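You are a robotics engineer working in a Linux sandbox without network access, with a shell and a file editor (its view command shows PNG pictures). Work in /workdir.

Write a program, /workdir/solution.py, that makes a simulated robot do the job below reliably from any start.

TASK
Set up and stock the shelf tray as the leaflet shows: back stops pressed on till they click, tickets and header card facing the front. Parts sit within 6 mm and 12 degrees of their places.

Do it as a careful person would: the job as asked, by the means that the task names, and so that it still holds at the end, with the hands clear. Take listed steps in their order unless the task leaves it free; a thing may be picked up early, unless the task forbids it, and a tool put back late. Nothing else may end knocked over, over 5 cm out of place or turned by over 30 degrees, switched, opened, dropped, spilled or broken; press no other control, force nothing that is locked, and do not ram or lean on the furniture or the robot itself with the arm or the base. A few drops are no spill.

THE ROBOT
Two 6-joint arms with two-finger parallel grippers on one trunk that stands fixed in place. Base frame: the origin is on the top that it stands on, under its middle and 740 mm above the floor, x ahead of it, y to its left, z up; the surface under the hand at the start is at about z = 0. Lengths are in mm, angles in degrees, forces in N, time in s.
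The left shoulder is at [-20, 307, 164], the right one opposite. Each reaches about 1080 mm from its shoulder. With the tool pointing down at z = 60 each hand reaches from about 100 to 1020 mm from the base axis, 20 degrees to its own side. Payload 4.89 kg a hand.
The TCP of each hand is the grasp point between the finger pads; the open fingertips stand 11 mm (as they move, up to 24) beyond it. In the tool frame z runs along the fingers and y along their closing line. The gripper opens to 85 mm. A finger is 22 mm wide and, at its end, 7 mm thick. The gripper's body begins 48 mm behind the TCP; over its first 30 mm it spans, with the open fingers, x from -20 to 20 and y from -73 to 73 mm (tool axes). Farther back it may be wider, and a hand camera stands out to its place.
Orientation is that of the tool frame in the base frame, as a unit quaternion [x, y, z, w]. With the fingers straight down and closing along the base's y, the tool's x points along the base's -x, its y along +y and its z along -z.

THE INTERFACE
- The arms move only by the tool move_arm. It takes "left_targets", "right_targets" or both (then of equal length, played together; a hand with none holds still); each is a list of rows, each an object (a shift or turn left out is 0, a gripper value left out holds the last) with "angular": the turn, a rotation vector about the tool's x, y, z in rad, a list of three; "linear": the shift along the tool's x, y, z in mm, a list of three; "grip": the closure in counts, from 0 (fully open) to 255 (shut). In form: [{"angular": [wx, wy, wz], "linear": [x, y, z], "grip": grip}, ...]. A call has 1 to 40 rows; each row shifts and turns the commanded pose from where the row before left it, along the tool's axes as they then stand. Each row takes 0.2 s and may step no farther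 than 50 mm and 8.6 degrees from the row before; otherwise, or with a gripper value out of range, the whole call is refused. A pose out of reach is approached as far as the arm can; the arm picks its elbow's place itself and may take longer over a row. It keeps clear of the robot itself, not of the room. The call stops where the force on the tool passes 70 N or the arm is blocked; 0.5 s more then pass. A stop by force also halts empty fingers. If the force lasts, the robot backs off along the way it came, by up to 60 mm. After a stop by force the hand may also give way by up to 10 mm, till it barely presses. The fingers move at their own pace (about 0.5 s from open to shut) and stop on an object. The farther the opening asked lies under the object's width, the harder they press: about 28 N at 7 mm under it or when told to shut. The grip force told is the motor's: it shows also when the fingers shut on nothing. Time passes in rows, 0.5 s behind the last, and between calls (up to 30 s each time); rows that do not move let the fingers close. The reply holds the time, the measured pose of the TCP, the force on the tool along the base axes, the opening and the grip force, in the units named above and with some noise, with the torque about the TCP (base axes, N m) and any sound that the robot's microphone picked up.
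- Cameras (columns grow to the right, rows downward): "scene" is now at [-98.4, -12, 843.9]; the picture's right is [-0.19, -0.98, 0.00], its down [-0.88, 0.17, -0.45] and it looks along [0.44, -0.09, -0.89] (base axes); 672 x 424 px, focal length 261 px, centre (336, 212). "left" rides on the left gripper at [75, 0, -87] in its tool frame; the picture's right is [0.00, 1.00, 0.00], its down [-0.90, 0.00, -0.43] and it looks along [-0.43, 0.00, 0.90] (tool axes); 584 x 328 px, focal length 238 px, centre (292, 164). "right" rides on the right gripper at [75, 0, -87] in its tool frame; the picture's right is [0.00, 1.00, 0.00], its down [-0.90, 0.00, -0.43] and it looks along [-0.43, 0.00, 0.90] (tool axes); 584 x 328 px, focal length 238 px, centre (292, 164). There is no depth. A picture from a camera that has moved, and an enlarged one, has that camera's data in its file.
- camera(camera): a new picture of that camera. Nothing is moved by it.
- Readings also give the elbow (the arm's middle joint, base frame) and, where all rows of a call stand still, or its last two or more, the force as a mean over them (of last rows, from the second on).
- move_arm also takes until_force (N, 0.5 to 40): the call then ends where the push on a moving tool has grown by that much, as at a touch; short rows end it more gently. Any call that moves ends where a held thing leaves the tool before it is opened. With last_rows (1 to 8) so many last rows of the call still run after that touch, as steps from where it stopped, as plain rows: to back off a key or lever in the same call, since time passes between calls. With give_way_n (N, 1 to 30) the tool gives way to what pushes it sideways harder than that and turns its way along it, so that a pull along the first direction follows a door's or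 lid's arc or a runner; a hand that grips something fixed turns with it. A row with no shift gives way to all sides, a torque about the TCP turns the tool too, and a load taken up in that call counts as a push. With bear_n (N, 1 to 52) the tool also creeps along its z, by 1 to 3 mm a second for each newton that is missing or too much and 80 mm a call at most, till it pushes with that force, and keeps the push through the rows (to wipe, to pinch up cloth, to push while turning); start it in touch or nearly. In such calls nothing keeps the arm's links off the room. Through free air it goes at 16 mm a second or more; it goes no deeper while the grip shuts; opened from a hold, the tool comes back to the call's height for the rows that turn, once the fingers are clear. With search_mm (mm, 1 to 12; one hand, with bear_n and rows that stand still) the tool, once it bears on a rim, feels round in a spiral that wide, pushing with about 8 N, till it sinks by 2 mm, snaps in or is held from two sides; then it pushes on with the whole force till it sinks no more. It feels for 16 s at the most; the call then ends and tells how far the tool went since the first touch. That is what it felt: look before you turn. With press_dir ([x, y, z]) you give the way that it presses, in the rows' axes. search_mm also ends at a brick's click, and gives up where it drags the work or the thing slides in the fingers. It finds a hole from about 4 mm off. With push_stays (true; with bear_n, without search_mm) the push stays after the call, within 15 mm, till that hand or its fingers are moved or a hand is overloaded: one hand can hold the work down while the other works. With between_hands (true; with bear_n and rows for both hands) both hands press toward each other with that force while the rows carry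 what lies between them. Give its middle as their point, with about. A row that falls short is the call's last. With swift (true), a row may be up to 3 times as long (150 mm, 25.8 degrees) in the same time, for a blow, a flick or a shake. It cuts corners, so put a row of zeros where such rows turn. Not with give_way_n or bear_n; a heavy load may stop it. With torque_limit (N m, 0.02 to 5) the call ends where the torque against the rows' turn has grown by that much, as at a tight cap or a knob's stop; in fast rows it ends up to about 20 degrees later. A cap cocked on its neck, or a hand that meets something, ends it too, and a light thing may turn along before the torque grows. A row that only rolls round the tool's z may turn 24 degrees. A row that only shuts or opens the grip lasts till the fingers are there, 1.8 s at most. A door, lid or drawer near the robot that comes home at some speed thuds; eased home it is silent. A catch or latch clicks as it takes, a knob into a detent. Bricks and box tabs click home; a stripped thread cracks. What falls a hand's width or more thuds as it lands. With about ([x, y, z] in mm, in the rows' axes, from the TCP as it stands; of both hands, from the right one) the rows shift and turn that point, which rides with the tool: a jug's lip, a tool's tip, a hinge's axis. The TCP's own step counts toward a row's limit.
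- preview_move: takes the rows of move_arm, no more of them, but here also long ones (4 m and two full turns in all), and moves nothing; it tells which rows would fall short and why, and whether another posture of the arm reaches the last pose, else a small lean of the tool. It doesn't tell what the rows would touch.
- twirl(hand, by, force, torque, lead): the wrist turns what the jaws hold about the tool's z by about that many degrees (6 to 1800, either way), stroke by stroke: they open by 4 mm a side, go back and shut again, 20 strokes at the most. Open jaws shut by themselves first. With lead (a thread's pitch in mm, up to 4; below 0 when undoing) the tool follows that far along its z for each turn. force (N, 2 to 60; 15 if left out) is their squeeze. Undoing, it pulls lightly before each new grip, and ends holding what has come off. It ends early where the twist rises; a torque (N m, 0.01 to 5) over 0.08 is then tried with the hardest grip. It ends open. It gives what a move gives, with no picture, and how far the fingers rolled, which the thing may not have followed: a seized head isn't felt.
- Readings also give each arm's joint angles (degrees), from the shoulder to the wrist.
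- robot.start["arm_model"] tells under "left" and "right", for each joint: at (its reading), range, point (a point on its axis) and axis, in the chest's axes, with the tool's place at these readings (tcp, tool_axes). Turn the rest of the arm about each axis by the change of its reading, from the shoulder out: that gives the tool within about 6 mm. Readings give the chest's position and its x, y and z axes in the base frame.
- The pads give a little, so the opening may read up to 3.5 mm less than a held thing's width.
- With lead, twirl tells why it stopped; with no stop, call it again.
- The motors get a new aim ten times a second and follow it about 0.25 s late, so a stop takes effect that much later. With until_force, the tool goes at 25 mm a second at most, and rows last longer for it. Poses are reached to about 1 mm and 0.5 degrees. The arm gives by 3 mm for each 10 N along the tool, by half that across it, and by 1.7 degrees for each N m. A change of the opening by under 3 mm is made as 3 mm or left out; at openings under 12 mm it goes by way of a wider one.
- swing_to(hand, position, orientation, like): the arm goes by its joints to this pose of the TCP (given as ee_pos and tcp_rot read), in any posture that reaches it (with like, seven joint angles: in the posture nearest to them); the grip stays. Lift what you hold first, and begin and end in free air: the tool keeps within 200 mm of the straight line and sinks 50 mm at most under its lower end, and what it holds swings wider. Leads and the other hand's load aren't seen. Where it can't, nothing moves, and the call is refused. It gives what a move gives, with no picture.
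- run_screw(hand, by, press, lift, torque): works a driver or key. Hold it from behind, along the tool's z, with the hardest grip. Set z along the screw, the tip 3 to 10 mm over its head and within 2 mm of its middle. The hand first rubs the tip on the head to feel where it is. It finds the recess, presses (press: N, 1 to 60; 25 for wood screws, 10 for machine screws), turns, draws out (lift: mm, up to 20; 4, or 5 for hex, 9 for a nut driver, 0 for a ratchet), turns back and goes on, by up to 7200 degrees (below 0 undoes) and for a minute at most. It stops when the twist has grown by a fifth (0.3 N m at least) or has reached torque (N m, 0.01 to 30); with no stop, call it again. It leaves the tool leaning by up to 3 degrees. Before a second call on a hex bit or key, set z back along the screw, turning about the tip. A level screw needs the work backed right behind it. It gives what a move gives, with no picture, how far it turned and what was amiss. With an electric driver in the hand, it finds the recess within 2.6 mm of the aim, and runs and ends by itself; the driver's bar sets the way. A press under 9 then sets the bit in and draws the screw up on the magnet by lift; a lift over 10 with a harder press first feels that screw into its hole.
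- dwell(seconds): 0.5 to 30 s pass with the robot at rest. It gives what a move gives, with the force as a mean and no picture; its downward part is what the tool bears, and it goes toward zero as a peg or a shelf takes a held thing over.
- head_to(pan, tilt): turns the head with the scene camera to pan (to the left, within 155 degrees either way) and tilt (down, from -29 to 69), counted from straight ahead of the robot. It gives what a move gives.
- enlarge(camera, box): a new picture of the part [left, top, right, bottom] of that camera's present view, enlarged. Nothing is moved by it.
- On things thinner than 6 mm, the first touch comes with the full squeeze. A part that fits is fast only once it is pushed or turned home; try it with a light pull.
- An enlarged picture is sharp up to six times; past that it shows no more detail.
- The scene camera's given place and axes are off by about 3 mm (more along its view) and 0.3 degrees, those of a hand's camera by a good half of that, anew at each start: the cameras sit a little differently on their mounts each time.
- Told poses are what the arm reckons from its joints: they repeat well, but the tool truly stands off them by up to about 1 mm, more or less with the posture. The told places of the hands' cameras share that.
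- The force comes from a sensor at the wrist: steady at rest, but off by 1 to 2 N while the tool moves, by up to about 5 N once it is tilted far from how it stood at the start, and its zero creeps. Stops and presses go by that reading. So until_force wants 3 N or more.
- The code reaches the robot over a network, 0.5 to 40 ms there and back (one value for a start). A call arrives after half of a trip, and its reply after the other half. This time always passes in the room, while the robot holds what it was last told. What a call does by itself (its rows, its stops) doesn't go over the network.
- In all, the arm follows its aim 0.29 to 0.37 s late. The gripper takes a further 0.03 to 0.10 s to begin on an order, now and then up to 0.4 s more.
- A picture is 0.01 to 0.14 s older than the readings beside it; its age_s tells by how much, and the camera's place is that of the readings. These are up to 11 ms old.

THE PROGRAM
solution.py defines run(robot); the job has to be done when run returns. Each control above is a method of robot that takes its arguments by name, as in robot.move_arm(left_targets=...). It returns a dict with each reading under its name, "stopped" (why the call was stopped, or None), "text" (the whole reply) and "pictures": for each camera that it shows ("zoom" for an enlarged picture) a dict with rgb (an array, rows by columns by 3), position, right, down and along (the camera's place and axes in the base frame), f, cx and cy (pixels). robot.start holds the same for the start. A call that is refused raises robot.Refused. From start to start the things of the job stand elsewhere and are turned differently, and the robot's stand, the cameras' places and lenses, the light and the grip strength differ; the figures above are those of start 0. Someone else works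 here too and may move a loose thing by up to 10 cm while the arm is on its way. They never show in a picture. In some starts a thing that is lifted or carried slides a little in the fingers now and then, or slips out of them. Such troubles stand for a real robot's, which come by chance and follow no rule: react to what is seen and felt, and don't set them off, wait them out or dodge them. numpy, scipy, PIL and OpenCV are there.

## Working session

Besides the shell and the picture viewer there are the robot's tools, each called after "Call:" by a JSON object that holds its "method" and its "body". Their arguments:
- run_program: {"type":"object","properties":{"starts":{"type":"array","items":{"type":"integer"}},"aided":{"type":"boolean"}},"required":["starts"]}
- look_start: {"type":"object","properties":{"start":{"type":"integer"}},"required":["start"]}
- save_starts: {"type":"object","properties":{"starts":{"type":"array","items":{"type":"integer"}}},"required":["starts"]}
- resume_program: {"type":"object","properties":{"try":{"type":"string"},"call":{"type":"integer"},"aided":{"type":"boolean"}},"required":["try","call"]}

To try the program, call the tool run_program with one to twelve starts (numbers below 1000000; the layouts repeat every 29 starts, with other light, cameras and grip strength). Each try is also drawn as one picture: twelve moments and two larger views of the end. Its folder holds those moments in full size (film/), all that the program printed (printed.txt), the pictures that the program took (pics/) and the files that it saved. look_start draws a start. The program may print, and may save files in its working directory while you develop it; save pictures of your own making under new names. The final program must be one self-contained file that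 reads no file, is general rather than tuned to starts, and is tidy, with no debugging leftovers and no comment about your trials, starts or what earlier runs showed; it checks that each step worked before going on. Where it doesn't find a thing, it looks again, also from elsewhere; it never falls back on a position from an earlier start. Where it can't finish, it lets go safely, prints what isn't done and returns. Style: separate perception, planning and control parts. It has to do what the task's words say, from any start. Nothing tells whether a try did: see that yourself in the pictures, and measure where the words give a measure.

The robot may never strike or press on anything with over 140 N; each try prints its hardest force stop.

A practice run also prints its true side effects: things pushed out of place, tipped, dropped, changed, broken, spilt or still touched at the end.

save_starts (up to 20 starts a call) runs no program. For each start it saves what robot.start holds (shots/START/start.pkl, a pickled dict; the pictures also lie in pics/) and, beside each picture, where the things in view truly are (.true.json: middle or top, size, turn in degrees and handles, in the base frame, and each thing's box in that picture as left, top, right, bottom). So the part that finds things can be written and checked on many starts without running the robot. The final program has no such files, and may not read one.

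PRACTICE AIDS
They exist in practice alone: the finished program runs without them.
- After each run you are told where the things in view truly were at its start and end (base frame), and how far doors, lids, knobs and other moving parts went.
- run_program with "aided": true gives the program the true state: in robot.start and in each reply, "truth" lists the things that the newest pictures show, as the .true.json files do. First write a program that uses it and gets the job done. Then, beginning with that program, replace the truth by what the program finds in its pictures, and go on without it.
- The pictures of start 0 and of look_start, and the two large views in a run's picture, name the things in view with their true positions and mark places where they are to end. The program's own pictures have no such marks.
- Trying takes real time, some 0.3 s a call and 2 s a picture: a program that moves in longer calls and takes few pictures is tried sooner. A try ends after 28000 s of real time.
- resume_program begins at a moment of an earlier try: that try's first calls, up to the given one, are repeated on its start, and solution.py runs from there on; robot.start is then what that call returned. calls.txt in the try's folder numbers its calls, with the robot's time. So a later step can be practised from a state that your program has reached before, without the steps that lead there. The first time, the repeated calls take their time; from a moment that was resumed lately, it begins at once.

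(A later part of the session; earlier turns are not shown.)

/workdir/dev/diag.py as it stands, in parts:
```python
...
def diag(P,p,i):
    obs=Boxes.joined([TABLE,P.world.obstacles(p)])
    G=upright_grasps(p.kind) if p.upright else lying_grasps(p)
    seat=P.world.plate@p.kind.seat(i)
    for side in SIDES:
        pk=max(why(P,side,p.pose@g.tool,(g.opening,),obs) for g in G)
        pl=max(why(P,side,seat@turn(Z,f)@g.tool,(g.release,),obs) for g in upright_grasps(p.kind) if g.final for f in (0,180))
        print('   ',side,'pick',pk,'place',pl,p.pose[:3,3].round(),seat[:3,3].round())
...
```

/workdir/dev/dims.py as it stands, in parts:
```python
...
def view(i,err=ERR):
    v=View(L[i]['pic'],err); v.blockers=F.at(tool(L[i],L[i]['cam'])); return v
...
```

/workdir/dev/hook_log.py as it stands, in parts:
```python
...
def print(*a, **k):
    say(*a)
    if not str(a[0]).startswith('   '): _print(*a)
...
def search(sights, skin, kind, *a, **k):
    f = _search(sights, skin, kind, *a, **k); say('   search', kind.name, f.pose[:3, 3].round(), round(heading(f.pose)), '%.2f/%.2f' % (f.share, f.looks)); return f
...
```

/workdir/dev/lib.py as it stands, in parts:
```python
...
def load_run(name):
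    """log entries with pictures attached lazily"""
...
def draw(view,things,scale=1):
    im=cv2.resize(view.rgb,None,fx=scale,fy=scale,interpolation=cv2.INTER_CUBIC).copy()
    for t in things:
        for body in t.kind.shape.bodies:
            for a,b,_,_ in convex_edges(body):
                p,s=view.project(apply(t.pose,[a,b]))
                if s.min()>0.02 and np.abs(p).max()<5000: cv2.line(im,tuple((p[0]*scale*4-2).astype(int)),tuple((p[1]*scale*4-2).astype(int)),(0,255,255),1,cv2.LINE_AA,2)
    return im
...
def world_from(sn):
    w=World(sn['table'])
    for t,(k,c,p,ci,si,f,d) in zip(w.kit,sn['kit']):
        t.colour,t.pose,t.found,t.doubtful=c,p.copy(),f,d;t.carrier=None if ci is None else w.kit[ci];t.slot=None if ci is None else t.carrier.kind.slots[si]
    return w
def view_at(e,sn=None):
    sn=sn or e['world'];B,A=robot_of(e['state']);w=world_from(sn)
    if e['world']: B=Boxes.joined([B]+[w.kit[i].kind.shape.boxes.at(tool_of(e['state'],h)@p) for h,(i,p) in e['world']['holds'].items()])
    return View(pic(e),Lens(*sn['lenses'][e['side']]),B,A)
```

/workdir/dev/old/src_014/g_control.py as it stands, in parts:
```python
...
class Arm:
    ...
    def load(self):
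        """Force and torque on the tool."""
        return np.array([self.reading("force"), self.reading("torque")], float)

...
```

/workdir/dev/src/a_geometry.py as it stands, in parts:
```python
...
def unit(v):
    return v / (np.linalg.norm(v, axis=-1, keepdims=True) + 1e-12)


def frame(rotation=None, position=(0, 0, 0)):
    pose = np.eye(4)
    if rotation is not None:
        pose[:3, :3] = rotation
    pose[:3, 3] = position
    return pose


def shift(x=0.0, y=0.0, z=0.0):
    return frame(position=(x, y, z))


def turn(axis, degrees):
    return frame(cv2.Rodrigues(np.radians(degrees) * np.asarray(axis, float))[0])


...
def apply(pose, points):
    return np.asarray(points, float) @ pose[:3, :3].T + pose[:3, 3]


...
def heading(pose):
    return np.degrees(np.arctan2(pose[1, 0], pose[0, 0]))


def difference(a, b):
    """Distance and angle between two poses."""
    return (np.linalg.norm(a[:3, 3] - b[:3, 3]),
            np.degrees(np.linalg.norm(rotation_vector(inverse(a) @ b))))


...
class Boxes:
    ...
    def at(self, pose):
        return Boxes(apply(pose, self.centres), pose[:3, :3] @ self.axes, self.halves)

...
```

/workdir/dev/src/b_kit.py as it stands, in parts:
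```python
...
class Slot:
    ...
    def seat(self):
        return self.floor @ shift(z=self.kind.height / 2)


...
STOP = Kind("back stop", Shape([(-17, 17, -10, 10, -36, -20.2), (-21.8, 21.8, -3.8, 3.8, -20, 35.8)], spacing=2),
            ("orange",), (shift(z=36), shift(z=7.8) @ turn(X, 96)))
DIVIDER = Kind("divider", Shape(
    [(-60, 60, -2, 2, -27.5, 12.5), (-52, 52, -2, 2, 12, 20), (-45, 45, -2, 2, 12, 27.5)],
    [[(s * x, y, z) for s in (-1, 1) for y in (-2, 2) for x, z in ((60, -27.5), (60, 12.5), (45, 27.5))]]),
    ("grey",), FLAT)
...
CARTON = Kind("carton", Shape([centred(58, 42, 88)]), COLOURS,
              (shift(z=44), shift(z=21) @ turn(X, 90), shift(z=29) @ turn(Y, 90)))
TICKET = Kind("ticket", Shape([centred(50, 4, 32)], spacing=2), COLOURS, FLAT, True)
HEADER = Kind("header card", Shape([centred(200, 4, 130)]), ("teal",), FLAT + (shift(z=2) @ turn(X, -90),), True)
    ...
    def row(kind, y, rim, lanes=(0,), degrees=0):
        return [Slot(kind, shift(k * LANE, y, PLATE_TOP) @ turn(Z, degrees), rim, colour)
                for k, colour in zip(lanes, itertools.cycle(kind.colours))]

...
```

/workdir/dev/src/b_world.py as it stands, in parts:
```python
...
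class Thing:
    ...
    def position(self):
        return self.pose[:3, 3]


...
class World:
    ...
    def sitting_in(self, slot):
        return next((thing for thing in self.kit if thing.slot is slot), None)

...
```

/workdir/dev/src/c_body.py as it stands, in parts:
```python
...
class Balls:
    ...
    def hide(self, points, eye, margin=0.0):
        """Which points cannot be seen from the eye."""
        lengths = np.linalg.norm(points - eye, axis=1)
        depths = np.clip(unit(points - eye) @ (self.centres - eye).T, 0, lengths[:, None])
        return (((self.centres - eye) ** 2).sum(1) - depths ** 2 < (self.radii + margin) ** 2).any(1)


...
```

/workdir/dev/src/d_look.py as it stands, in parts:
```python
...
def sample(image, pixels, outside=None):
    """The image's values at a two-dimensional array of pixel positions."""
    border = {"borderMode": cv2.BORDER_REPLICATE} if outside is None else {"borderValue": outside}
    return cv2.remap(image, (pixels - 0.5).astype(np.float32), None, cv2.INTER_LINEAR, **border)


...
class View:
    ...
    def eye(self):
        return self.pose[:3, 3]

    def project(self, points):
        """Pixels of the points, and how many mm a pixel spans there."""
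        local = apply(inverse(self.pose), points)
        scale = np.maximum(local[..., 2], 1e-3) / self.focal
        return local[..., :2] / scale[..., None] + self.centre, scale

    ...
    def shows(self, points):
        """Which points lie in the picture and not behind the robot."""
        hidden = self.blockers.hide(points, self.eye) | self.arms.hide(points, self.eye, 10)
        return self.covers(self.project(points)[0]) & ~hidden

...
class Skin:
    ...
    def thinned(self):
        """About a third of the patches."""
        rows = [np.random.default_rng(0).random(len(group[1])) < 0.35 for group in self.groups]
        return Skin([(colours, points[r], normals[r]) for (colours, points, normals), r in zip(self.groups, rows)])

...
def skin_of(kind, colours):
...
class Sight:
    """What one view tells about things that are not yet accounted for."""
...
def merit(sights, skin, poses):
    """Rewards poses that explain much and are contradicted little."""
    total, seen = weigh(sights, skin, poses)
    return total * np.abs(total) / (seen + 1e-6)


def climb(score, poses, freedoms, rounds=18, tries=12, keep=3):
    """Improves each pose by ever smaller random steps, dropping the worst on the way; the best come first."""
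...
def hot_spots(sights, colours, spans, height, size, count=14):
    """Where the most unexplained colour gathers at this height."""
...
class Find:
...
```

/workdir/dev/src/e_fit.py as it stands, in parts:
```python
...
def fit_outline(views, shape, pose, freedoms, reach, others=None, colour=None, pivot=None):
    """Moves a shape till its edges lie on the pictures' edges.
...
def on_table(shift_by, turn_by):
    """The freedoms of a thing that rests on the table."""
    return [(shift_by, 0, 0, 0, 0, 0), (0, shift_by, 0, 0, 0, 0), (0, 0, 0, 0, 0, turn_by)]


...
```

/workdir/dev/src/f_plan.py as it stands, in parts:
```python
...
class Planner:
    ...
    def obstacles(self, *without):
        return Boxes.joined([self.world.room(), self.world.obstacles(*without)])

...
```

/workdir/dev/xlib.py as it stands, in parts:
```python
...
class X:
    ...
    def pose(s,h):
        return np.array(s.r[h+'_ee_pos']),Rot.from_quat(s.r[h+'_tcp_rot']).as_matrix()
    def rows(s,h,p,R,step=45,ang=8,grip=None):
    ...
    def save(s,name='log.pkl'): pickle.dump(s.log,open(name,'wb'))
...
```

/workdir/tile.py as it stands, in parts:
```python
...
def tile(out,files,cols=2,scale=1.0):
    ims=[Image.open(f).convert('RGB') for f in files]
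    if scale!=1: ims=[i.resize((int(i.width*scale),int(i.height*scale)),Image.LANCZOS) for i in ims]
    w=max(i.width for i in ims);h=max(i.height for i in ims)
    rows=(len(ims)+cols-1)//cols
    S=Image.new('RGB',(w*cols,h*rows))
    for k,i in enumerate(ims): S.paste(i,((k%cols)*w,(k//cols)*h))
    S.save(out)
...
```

```bash
cd /workdir/dev; cat /tmp/feas.txt; cat > src/e_track.py <<'E'


FLIPS = (frame(), turn(Z, 180), turn(X, 180), turn(Y, 180))


def anyhow(shift_by, turn_by):
    """The freedoms of a part that leans on others."""
    return np.diag([shift_by] * 3 + [turn_by] * 3)


def free_seats(world, part):
    """(seat, carrier, slot) wherever the part may have dropped in."""
    return [(carrier.pose @ slot.seat, carrier, slot) for carrier in world.things for slot in carrier.kind.slots
            if slot.kind is part.kind is not STOP and world.sitting_in(slot) in (None, part)]


def search_fallen(views, world, part):
    """The likeliest pose of a part that may lie or lean anyhow near where it last was."""
    sights, skin = [Sight(view, world, [part]) for view in views], skin_of(part.kind, (part.colour,))
    shape, spans = part.kind.shape, part.position[:2, None] + (-280, 280)
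    random, size, count = np.random.default_rng(0), shape.size.max(), 20000
    spots = np.array([spot for z in (8, 35, 70) for spot in hot_spots(sights, (part.colour,), spans, z, size, 4)])
    poses = np.tile(np.eye(4), (count, 1, 1))
    angles = random.normal(size=(count, 3)) * (999, 10 if size > 100 else 999, 999)
    poses[:, :3, :3] = Rotation.from_euler("ZYX", angles, degrees=True).as_matrix()
    poses[:, :3, 3] = random.choice(spots, count) + random.normal(0, size / 8, (count, 3))
    poses[:, 2, 3] = random.exponential(10, count) - (poses[:, 2, :3] @ shape.corners.T).min(1)
    starts = [*poses[np.argsort(-merit(sights, skin.thinned(), poses))[:40]], part.pose,
              search(sights, skin, part.kind, spans).pose] + [seat for seat, _, _ in free_seats(world, part)]

    def score(poses):
        sunk = np.maximum(-(poses[:, 2, :3] @ shape.corners.T + poses[:, 2, 3:]).min(1) - 1, 0)
        return merit(sights, skin, poses) - sunk * skin.area / 20

    best = climb(score, np.array(starts), anyhow(size / 16, 8), 24)[0]
    best = climb(score, np.array([best @ flip for flip in FLIPS]), anyhow(size / 24, 5), 24, keep=4)[0]
    return Find.at(sights, skin, best)


def levelled(pose, like):
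    """The pose with the tilt and height of another, or None if they differ much."""
    axis = np.cross(like[2, :3], pose[2, :3])
    degrees = np.degrees(np.arctan2(np.linalg.norm(axis), like[2, :3] @ pose[2, :3]))
    if degrees < 4 and abs(pose[2, 3] - like[2, 3]) < 3:
        return shift(z=like[2, 3] - pose[2, 3]) @ pose @ turn(unit(axis), degrees)
    return None


def fit_fallen(views, world, part):
    """Fits a fallen part to the edges in close views, and notes if it rests on the table or in a slot."""
    def fitted(pose, freedoms):
        return fit_outline(views, part.kind.shape, pose, freedoms, 5, world.obstacles(part), (part.colour,))

    fit = max((fitted(fitted(part.pose @ flip, anyhow(3, 3)).pose, anyhow(1.5, 1.5))
               for flip in (FLIPS[::2] if part.kind is DIVIDER else FLIPS[:1])), key=lambda fit: fit.support)
    seats = [seat for seat in free_seats(world, part) if difference(seat[0], fit.pose)[0] < 6]
    part.carrier, part.slot = seats[0][1:] if seats else (None, None)
    for rest, flip in itertools.product([seat[0] for seat in seats] or part.kind.rests, FLIPS):
        level = levelled(fit.pose, rest @ flip)
        if level is not None:
            return fitted(level, on_table(2, 2))
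    return fit


def lettered(rows):
    """Whether brightness goes up and down along a row."""
    trend = np.polynomial.polynomial.polyfit(np.arange(rows.shape[1]), rows.T, 2)
    return (rows - np.polynomial.polynomial.polyval(np.arange(rows.shape[1]), trend)).std(1).max() > 0.03


def banded(rows):
    """Whether the foot is darker than the top."""
    return rows[0].mean() < rows[-1].mean() - 0.15


# What is printed on a part: a test, the face (turned so far from the front) and the patch on it (x0, x1, z0, z1).
PRINTS = {
    TICKET: [(lettered, 0, patch) for patch in ((-21, -14, 7, 14), (14, 21, 7, 14), (-12, 12, -2, 2))],
    HEADER: [(lettered, 0, (x, x + 50, 36, 54)) for x in (-80, -25, 30)],
    CARTON: [(banded, degrees, (-14, 14, -40, 40)) for degrees in (0, 90, 180, 270)],
}


def print_votes(view, others, kind, pose):
    """How many printed patches the view shows as they should be at this pose, less those that it shows otherwise."""
    votes = 0
    for test, degrees, (x0, x1, z0, z1) in PRINTS[kind]:
        face = pose @ turn(Z, degrees) @ shift(y=-kind.shape.size[int(degrees % 180 == 0)] / 2)
        xs, zs = np.meshgrid(np.linspace(x0, x1, 25), np.linspace(z0, z1, 7))
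        points = apply(face, np.dstack([xs, 0 * xs, zs]))
        pixels, scale = view.project(points)
        corners = points[::3, ::6].reshape(-1, 3)
        if (unit(face[:3, 3] - view.eye) @ face[:3, 1] > 0.22 and scale.max() < (x1 - x0) / 9
                and view.shows(corners).all() and not others.hide(corners, view.eye).any()):
            votes += 1 if test(sample(view.tones, pixels).mean(2)) else -1
    return votes


def orient_by_print(views, world, part):
    """Turns a part's pose the way that its print speaks for; tells whether that leaves no doubt."""
    flips, others = FLIPS if part.kind.has_front else FLIPS[::2], world.obstacles(part)
    votes = [sum(print_votes(view, others, part.kind, part.pose @ flip) for view in views) for flip in flips]
    part.pose = part.pose @ flips[np.argmax(votes)]
    return max(votes) > max(sorted(votes)[-2], 0)
E
cat > d1.py <<'E'
from lib import *
np.set_printoptions(linewidth=200,suppress=True)
ims=[]
for s in eval(sys.argv[1]):
    R=load_run(f'019_start{s}')
    for ev in pickle.load(open(f'/workdir/runs/019_start{s}/events.pkl','rb')):
        t=ev['truth'];A=[e for e in R['pics'] if ev['n0']<e['n']<=ev['n1']];B=[e for e in R['pics'] if ev['n1']<e['n']<=ev['n2']]
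        if len(sys.argv)>2 and not eval(sys.argv[2]): continue
        w=world_from(A[0]['world']);p=w.kit[ev['part']];VA=[view_at(e) for e in A];VB=[view_at(e) for e in B];t0=time.time()
        f=search_fallen(VA,w,p);p.pose=f.pose;d1=np.linalg.norm(p.position-t['centre'])
        g=fit_fallen(VB,w,p);p.pose=g.pose;p.found=True;ok=orient_by_print(VB,w,p) if p.kind in PRINTS else ''
        d=p.position-t['centre'];tilt=np.degrees(np.arccos(np.clip(p.pose[2,2],-1,1)))
        print(s,p.name,len(A),len(B),'%.2f/%.2f'%(f.share,f.looks),'d1 %.0f'%d1,'d',d.round(1),'tilt %.0f/%d'%(tilt,t['tilt']),'yaw %.0f'%((heading(p.pose)-t['yaw']+90)%360-90),'sup %.2f'%g.support,p.slot is not None,ok,'%.0fs'%(time.time()-t0),'BAD' if np.linalg.norm(d)>3 or abs(tilt-t['tilt'])>4 else '',flush=True)
        if t['tilt']>8 or np.linalg.norm(d)>3: ims+=[cv2.resize(draw(v,[p]),(400,225)) for v in (VB+VA)[:2]]
ims+=[np.zeros((225,400,3),np.uint8)]*(-len(ims)%4)
if ims: Image.fromarray(np.vstack([np.hstack(ims[i:i+4]) for i in range(0,len(ims),4)])).save(f'/tmp/s{eval(sys.argv[1])[0]}.png')
E
export OMP_NUM_THREADS=1 OPENBLAS_NUM_THREADS=1; (timeout 560 python3 d1.py "[30,35,38]" > /tmp/o1.txt 2>&1 &); timeout 560 python3 d1.py "[48,50,53]" > /tmp/o2.txt 2>&1; sleep 8; cat /tmp/o1.txt /tmp/o2.txt
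```

```text
1 wall700 [[-170, 169], [-169, 170]] r18>l2l11>l2l12>l2 l3r3l3l2 l2 r2r2l2 r4l4l4 r2 26s
7 wall600 [[-170, 169], [-169, 169]] l2l2l2 r3r3r3r2 r2 r2r2 l8r17>l8r16>l8 r2 20s
15 wall600 [[-169, 169], [-169, 170]] r2r4l12>l2 l3l3l3l2 r2 r2r3l3 l5l6l6 r2 19s
17 wall700 [[-169, 170], [-169, 170]] l2r3lH18 l3l3l3l2 r2 r2r3 r4r4l5 r2 17s
18 wall700 [[-169, 170], [-169, 169]] l2l2l13>l2 l3l3l3l2 l1 r2l2l2 r2l4l7 r2 20s
30 purple ticket 4 3 0.98/1.75 d1 3 d [ 0.3 -0.5 -0. ] tilt 0/0 yaw -0 sup 0.63 True True 1s 
30 red ticket 4 3 0.93/1.70 d1 7 d [-0.  -0.1 -0. ] tilt 0/0 yaw 0 sup 0.52 True True 1s 
30 divider 4 3 0.77/0.01 d1 307 d [-171.9  254.4   -1.9] tilt 20/0 yaw 28 sup 0.00 False  1s BAD
30 fence 4 3 0.98/0.08 d1 393 d [ 255.9 -296.4   28.9] tilt 132/0 yaw -57 sup 0.00 False  1s BAD
30 purple carton 4 3 0.99/1.81 d1 3 d [0.5 0.6 0. ] tilt 0/0 yaw 180 sup 0.58 False True 2s 
30 green carton 4 3 0.94/2.13 d1 1 d [ 0.1 -0.1  0. ] tilt 0/0 yaw -0 sup 0.43 False True 2s 
30 header card 4 3 1.00/5.01 d1 21 d [-20.1  -4.7  -0.5] tilt 88/92 yaw 180 sup 0.34 False False 2s BAD
30 green ticket 4 3 1.00/4.55 d1 1 d [ 0.1 -0.2  0. ] tilt 90/90 yaw 0 sup 0.49 False True 1s 
30 divider 4 3 0.85/0.70 d1 6 d [ 0.6 -0.1 -0.5] tilt 0/0 yaw -0 sup 0.57 True  1s 
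35 green ticket 4 3 0.89/1.69 d1 3 d [-0.4 -0.  -0. ] tilt 0/0 yaw 1 sup 0.63 True True 1s 
35 red ticket 4 3 0.91/1.65 d1 3 d [-0.6 -0.2 -0. ] tilt 180/0 yaw 181 sup 0.43 True True 1s BAD
35 divider 4 3 0.56/0.28 d1 1 d [-0.4  0.1 -0.5] tilt 0/0 yaw 179 sup 0.64 True  2s 
35 fence 4 3 0.00/0.00 d1 377 d [277.  255.4  10.2] tilt 169/0 yaw 56 sup 0.00 False  1s BAD
35 green carton 4 3 0.93/2.21 d1 1 d [-0.9 -0.4  0. ] tilt 0/0 yaw 1 sup 0.42 False True 2s 
35 header card 4 3 0.94/1.96 d1 2 d [ 1.6 -0.5 -0. ] tilt 0/2 yaw 1 sup 0.35 True False 2s 
35 purple ticket 4 3 0.97/4.91 d1 2 d [-0.4  0.   0.1] tilt 103/103 yaw 1 sup 0.64 False True 1s 
35 divider 4 3 0.91/0.55 d1 6 d [ 0.3 -0.9  0.3] tilt 0/0 yaw 1 sup 0.59 False  1s 
38 green ticket 3 2 0.95/0.96 d1 5 d [ 0.2  0.7 -3.8] tilt 170/0 yaw -2 sup 0.39 True False 1s BAD
38 red ticket 4 3 0.98/1.35 d1 3 d [-0.4 -0.4 -0. ] tilt 180/0 yaw 180 sup 0.54 True False 1s BAD
38 divider 4 3 1.00/4.17 d1 2 d [-0.   0.1  0. ] tilt 90/90 yaw -0 sup 0.52 False  2s 
38 fence 4 3 0.90/0.05 d1 321 d [-315.9  -44.    32.2] tilt 111/7 yaw -83 sup 0.00 False  1s BAD
38 purple carton 4 3 0.99/3.25 d1 4 d [-0.8 -1.1  0.1] tilt 74/74 yaw -0 sup 0.69 False True 2s 
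38 green carton 4 3 0.94/2.15 d1 2 d [-0.8 -1.1  0. ] tilt 0/0 yaw 180 sup 0.49 False True 2s 
38 header card 4 3 0.98/1.84 d1 3 d [-0.5 -0.2  0. ] tilt 0/0 yaw 0 sup 0.55 True True 2s 
38 purple ticket 4 3 0.94/1.57 d1 8 d [-0.7 -0.3 -0. ] tilt 0/0 yaw -1 sup 0.61 True True 1s 
38 divider 4 3 0.99/0.03 d1 286 d [  40.3 -281.   -34. ] tilt 90/0 yaw 92 sup 0.00 False  1s BAD
48 purple ticket 4 3 0.98/1.67 d1 2 d [-0.6  0.2 -0. ] tilt 0/0 yaw 0 sup 0.68 True True 1s 
48 red ticket 4 3 0.98/2.49 d1 2 d [-0.8 -0.1  0.1] tilt 0/0 yaw -0 sup 0.55 False True 1s 
48 divider 4 3 0.83/0.43 d1 2 d [-0.9 -0.1 -0.5] tilt 0/0 yaw 180 sup 0.64 True  2s 
48 fence 4 3 1.00/0.04 d1 360 d [ 290.1 -211.4   19.7] tilt 42/7 yaw 16 sup 0.00 False  1s BAD
48 purple carton 4 3 0.98/2.37 d1 2 d [-0.9  0.2  0. ] tilt 0/0 yaw 180 sup 0.63 False True 2s 
48 green carton 4 3 0.92/2.03 d1 1 d [-1.4  0.3  0. ] tilt 0/0 yaw 180 sup 0.49 False True 2s 
48 header card 4 3 0.95/1.90 d1 2 d [-1.5  0.1 -0. ] tilt 0/0 yaw 0 sup 0.48 True True 2s 
48 divider 4 3 0.84/0.33 d1 3 d [-1.2 -0.3 -0.5] tilt 0/0 yaw 180 sup 0.59 True  2s 
50 green ticket 4 3 0.97/1.59 d1 2 d [-0.3 -0.3  0. ] tilt 0/0 yaw -0 sup 0.58 True True 1s 
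50 red ticket 4 3 0.96/1.83 d1 7 d [1.6 0.4 0. ] tilt 0/0 yaw -0 sup 0.57 True True 1s 
50 divider 4 3 0.99/0.79 d1 306 d [302.3 -36.2 -34. ] tilt 90/0 yaw 176 sup 0.00 False  1s BAD
50 fence 4 3 0.98/0.13 d1 389 d [ 255.6 -293.4   10. ] tilt 64/0 yaw 46 sup 0.00 False  1s BAD
50 purple carton 4 3 1.00/2.24 d1 2 d [-0.3 -0.3  0. ] tilt 0/0 yaw -0 sup 0.60 False True 2s 
50 green carton 4 3 0.97/2.35 d1 3 d [0.6 0.3 0. ] tilt 90/90 yaw 175 sup 0.55 False True 2s 
50 back stop 4 3 1.00/3.89 d1 2 d [ 0.  -0.6 -0.2] tilt 96/96 yaw -0 sup 0.61 False  1s 
50 header card 4 3 0.96/1.86 d1 3 d [ 1.3 -0.1 -0. ] tilt 0/2 yaw 0 sup 0.57 True True 2s 
50 purple ticket 4 3 1.00/4.87 d1 2 d [ 1.7 -0.1 -0.5] tilt 111/110 yaw -0 sup 0.74 False True 1s 
50 divider 4 3 0.00/0.00 d1 499 d [-358.1 -347.9    1.6] tilt 48/0 yaw -62 sup 0.00 False  1s BAD
53 green ticket 4 3 0.91/1.52 d1 3 d [-0.5 -0.8  0. ] tilt 0/0 yaw 1 sup 0.46 True True 1s 
53 red ticket 4 3 0.91/1.70 d1 9 d [-0.3 -1.   5.6] tilt 4/0 yaw 0 sup 0.35 True False 1s BAD
53 divider 4 3 0.99/0.12 d1 336 d [312.2 123.6  -5. ] tilt 25/0 yaw 260 sup 0.00 False  1s BAD
53 fence 4 3 0.96/0.04 d1 204 d [164.  119.1 -20.7] tilt 89/0 yaw 240 sup 0.16 False  1s BAD
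53 purple carton 4 3 0.97/3.26 d1 7 d [-0.7 -1.2  0. ] tilt 90/90 yaw 0 sup 0.40 False True 2s 
53 green carton 4 3 0.96/2.64 d1 2 d [-0.4  0.7  0. ] tilt 90/90 yaw 23 sup 0.62 False True 2s 
53 header card 4 3 0.95/2.02 d1 2 d [-2.3  0.3 -0. ] tilt 0/2 yaw -0 sup 0.34 True False 2s 
53 purple ticket 4 3 0.91/1.57 d1 2 d [ 0.2 -1.3  0. ] tilt 0/0 yaw 0 sup 0.45 True True 1s 
53 divider 4 3 0.98/0.52 d1 323 d [320.4 -20.8 -34. ] tilt 90/0 yaw -3 sup 0.00 False  1s BAD
```

```bash
cd /workdir/dev; ls -la . src; wc -l src/*.py; cat build.sh hook_log.py
```

```text
.:
total 7960
drwxr-xr-x 4 agent agent    4096 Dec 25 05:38 .
drwxr-xr-x 8 agent agent    4096 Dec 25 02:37 ..
-rwxr-xr-x 1 agent agent     208 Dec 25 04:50 allfeas.sh
-rwxr-xr-x 1 agent agent     126 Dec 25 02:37 build.sh
-rw-r--r-- 1 agent agent    3266 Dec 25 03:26 c1.py
-rw-r--r-- 1 agent agent    1552 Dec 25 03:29 c2.py
-rw-r--r-- 1 agent agent     919 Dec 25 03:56 c3.py
-rw-r--r-- 1 agent agent 7937833 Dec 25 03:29 colours.pkl
-rw-r--r-- 1 agent agent    1429 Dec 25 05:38 d1.py
-rw-r--r-- 1 agent agent    1909 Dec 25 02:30 diag.py
-rw-r--r-- 1 agent agent    2634 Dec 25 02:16 dims.py
-rw-r--r-- 1 agent agent     862 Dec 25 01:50 e1.py
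-rw-r--r-- 1 agent agent    1059 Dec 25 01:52 e2.py
-rw-r--r-- 1 agent agent    1125 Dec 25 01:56 e3.py
-rw-r--r-- 1 agent agent    1179 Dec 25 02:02 e4.py
-rw-r--r-- 1 agent agent    1063 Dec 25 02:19 e5.py
-rw-r--r-- 1 agent agent     986 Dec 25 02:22 e6.py
-rw-r--r-- 1 agent agent    1095 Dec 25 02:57 e7.py
-rw-r--r-- 1 agent agent    1025 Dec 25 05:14 faces.py
-rw-r--r-- 1 agent agent    3544 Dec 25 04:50 feas.py
-rw-r--r-- 1 agent agent    2985 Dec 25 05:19 hook_drop.py
-rw-r--r-- 1 agent agent    4348 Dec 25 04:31 hook_log.py
-rw-r--r-- 1 agent agent    5008 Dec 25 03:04 hook_truth.py
-rw-r--r-- 1 agent agent    1141 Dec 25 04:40 hook_x.py
-rw-r--r-- 1 agent agent     621 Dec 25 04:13 j1.py
-rw-r--r-- 1 agent agent    4602 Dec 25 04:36 lib.py
-rw-r--r-- 1 agent agent    2681 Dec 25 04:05 m1.py
-rw-r--r-- 1 agent agent     623 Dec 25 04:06 m2.py
-rw-r--r-- 1 agent agent    2048 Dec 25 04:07 m3.py
drwxr-xr-x 3 agent agent    4096 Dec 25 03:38 old
-rw-r--r-- 1 agent agent     911 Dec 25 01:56 ortho.py
-rwxr-xr-x 1 agent agent     271 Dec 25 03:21 p.sh
-rw-r--r-- 1 agent agent     911 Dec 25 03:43 s1.py
-rw-r--r-- 1 agent agent     657 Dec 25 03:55 s2.py
-rw-r--r-- 1 agent agent    1253 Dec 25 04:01 s3.py
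-rw-r--r-- 1 agent agent     625 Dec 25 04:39 sh1.py
-rw-r--r-- 1 agent agent     915 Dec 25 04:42 sh2.py
-rw-r--r-- 1 agent agent     868 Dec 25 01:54 show.py
drwxr-xr-x 2 agent agent    4096 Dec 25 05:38 src
-rw-r--r-- 1 agent agent     799 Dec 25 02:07 t2.py
-rw-r--r-- 1 agent agent    1222 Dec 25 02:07 t3.py
-rw-r--r-- 1 agent agent     452 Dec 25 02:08 t4.py
-rw-r--r-- 1 agent agent    2356 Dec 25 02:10 t5.py
-rw-r--r-- 1 agent agent    1283 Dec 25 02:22 t6.py
-rw-r--r-- 1 agent agent     672 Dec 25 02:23 t7.py
-rw-r--r-- 1 agent agent    3781 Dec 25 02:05 t_plate.py
-rw-r--r-- 1 agent agent     363 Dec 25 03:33 v1.py
-rw-r--r-- 1 agent agent     357 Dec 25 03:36 v2.py
-rw-r--r-- 1 agent agent    2210 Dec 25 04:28 why.py
-rw-r--r-- 1 agent agent    2414 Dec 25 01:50 xlib.py

src:
total 128
drwxr-xr-x 2 agent agent  4096 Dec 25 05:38 .
drwxr-xr-x 4 agent agent  4096 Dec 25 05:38 ..
-rw-r--r-- 1 agent agent  6511 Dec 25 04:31 a_geometry.py
-rw-r--r-- 1 agent agent  5135 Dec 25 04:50 b_kit.py
-rw-r--r-- 1 agent agent  2843 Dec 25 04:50 b_world.py
-rw-r--r-- 1 agent agent  6951 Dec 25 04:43 c_body.py
-rw-r--r-- 1 agent agent 17417 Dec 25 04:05 d_look.py
-rw-r--r-- 1 agent agent  7793 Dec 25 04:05 e_fit.py
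-rw-r--r-- 1 agent agent  3499 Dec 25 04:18 e_stock.py
-rw-r--r-- 1 agent agent  5364 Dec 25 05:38 e_track.py
-rw-r--r-- 1 agent agent  6376 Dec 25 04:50 f_grasp.py
-rw-r--r-- 1 agent agent 17545 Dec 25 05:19 f_plan.py
-rw-r--r-- 1 agent agent  7339 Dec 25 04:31 g_control.py
-rw-r--r-- 1 agent agent 12882 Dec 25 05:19 h_job.py
  177 src/a_geometry.py
  112 src/b_kit.py
   76 src/b_world.py
  146 src/c_body.py
  342 src/d_look.py
  151 src/e_fit.py
   73 src/e_stock.py
  104 src/e_track.py
  134 src/f_grasp.py
  335 src/f_plan.py
  162 src/g_control.py
  270 src/h_job.py
 2082 total
#!/bin/bash
cd /workdir/dev; cat src/*.py "$@" > ../solution.py; python3 -m py_compile ../solution.py && wc -l ../solution.py


# ---------------------------------------------------------------- dev logging
import pickle, sys, traceback, re
LOG, EVENTS = [], []
def _tag(depth=2):
    f = sys._getframe(depth); tag = []
    while f and len(tag) < 7:
        if f.f_code.co_name not in ('play', 'do_step', 'run', 'call', '<module>', '<listcomp>', '<lambda>', 'w', '<genexpr>', 'follow', 'go'): tag.append(f.f_code.co_name)
        if f.f_code.co_name == 'run': break
        f = f.f_back
    return '<'.join(tag)
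class Spy:
    def __init__(s, robot):
        s._r, s.start, s.Refused, s.n, s.truth, s.state = robot, robot.start, robot.Refused, 0, robot.start.get('truth'), dict(robot.start)
    def __getattr__(s, name):
        def call(**kw):
            r = getattr(s._r, name)(**kw); s.n += 1; tag = _tag()
            if 'truth' in r: s.truth = r['truth']
            if 'left_ee_pos' in r: s.state = {k: v for k, v in r.items() if k not in ('pictures', 'truth')}
            e = dict(n=s.n, name=name, tag=tag, state=s.state, truth=r.get('truth'), kw={k: v for k, v in kw.items() if not k.endswith('targets')}, side=next((k[:-8] for k in kw if k.endswith('targets')), kw.get('camera')))
            if r.get('pictures'):
                e['pic'] = {k: v for k, v in list(r['pictures'].values())[0].items() if k != 'rgb'}; e['world'] = snap()
            LOG.append(e)
            if name == 'move_arm':
                h = e['side']; extra = ' '.join(l for l in r['text'].split('\n') if not l.startswith(('t:', 'left', 'right', 'chest', 'head', 'stopped')))
                st = re.sub(r'stopped in row (\d+).*changed by as much.*', r'TOUCH\1', r['stopped'] or '')
                say(f"#{s.n} t{r['t']:.0f} {h[0]} {tag} {r[h+'_ee_pos']} F{r[h+'_force']} T{r[h+'_torque']} g{r[h+'_finger_gap']}/{r[h+'_grasp_force']}", st[:110], extra[:250])
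            return r
        return call
LINES = []
_print = print
def say(*a): LINES.append(' '.join(map(str, a)))
def print(*a, **k):
    say(*a)
    if not str(a[0]).startswith('   '): _print(*a)
def snap():
    w = JOB.world if JOB else None
    if w is None: return None
    ks = w.kit
    return dict(table=w.table, kit=[(t.kind.name, t.colour, t.pose.copy(), ks.index(t.carrier) if t.carrier else None, t.carrier.kind.slots.index(t.slot) if t.carrier else None, t.found, t.doubtful) for t in ks],
                holds={h: (ks.index(a.hold.part), a.hold.pose.copy()) for h, a in JOB.arms.items() if a.hold}, lenses={k: (l.trust, l.error, l.gains, l.table_seen) for k, l in JOB.cameras.lenses.items()})
_refine, _presence, _search, _calibrate = refine, presence, search, calibrate
def refine(views, world, thing, reach):
    f = _refine(views, world, thing, reach); t = _tag()
    if 'orient' not in t: say('   fit', t, thing.name, f.pose[:3, 3].round(1), round(heading(f.pose), 2), 'moved', (inverse(thing.pose) @ f.pose)[:2, 3].round(1), round(heading(inverse(thing.pose) @ f.pose), 1), 'sup %.2f' % f.support, f.count, f.doubt.round(2))
    return f
def presence(views, world, thing):
    f = _presence(views, world, thing); say('   presence', _tag(), thing.name, '%.2f/%.2f' % (f.share, f.looks)); return f
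def search(sights, skin, kind, *a, **k):
    f = _search(sights, skin, kind, *a, **k); say('   search', kind.name, f.pose[:3, 3].round(), round(heading(f.pose)), '%.2f/%.2f' % (f.share, f.looks)); return f
def calibrate(views, *a):
    r = _calibrate(views, *a); say('   calibrated', len(views), r and (r[0].round(2), r[1][:3, 3].round(1), round(heading(r[1]), 2))); return r
_pick = Job.pick
def w(job, c):
    say('== CARRY', f'(after #{job.arms["left"].robot.n})', c.part.name, c.pick.side, c.put.side, 'cost %.1f' % c.cost, 'from', c.part.pose[:3, 3].round(), 'to', c.spot.pose[:3, 3].round(1), round(heading(c.spot.pose)), c.spot.carrier and c.spot.carrier.name, 'grasp', c.pick.grasp.tool[:3, 3].round(), c.pick.grasp.tool[:3, 2].round(2), c.pick.grasp.width)
    _pick(job, c)
Job.pick = w
JOB = None
def run(robot):
    global JOB
    JOB = Job(Spy(robot))
    try: globals().get('MAIN', Job.run)(JOB)
    except Exception: say(traceback.format_exc()); _print(traceback.format_exc()[-400:])
    finally:
        open('trace.txt', 'w').write('\n'.join(LINES) + '\n')
        pickle.dump(dict(log=LOG, end=snap(), start={k: v for k, v in robot.start.items() if k != 'pictures'}), open('log.pkl', 'wb'))
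```

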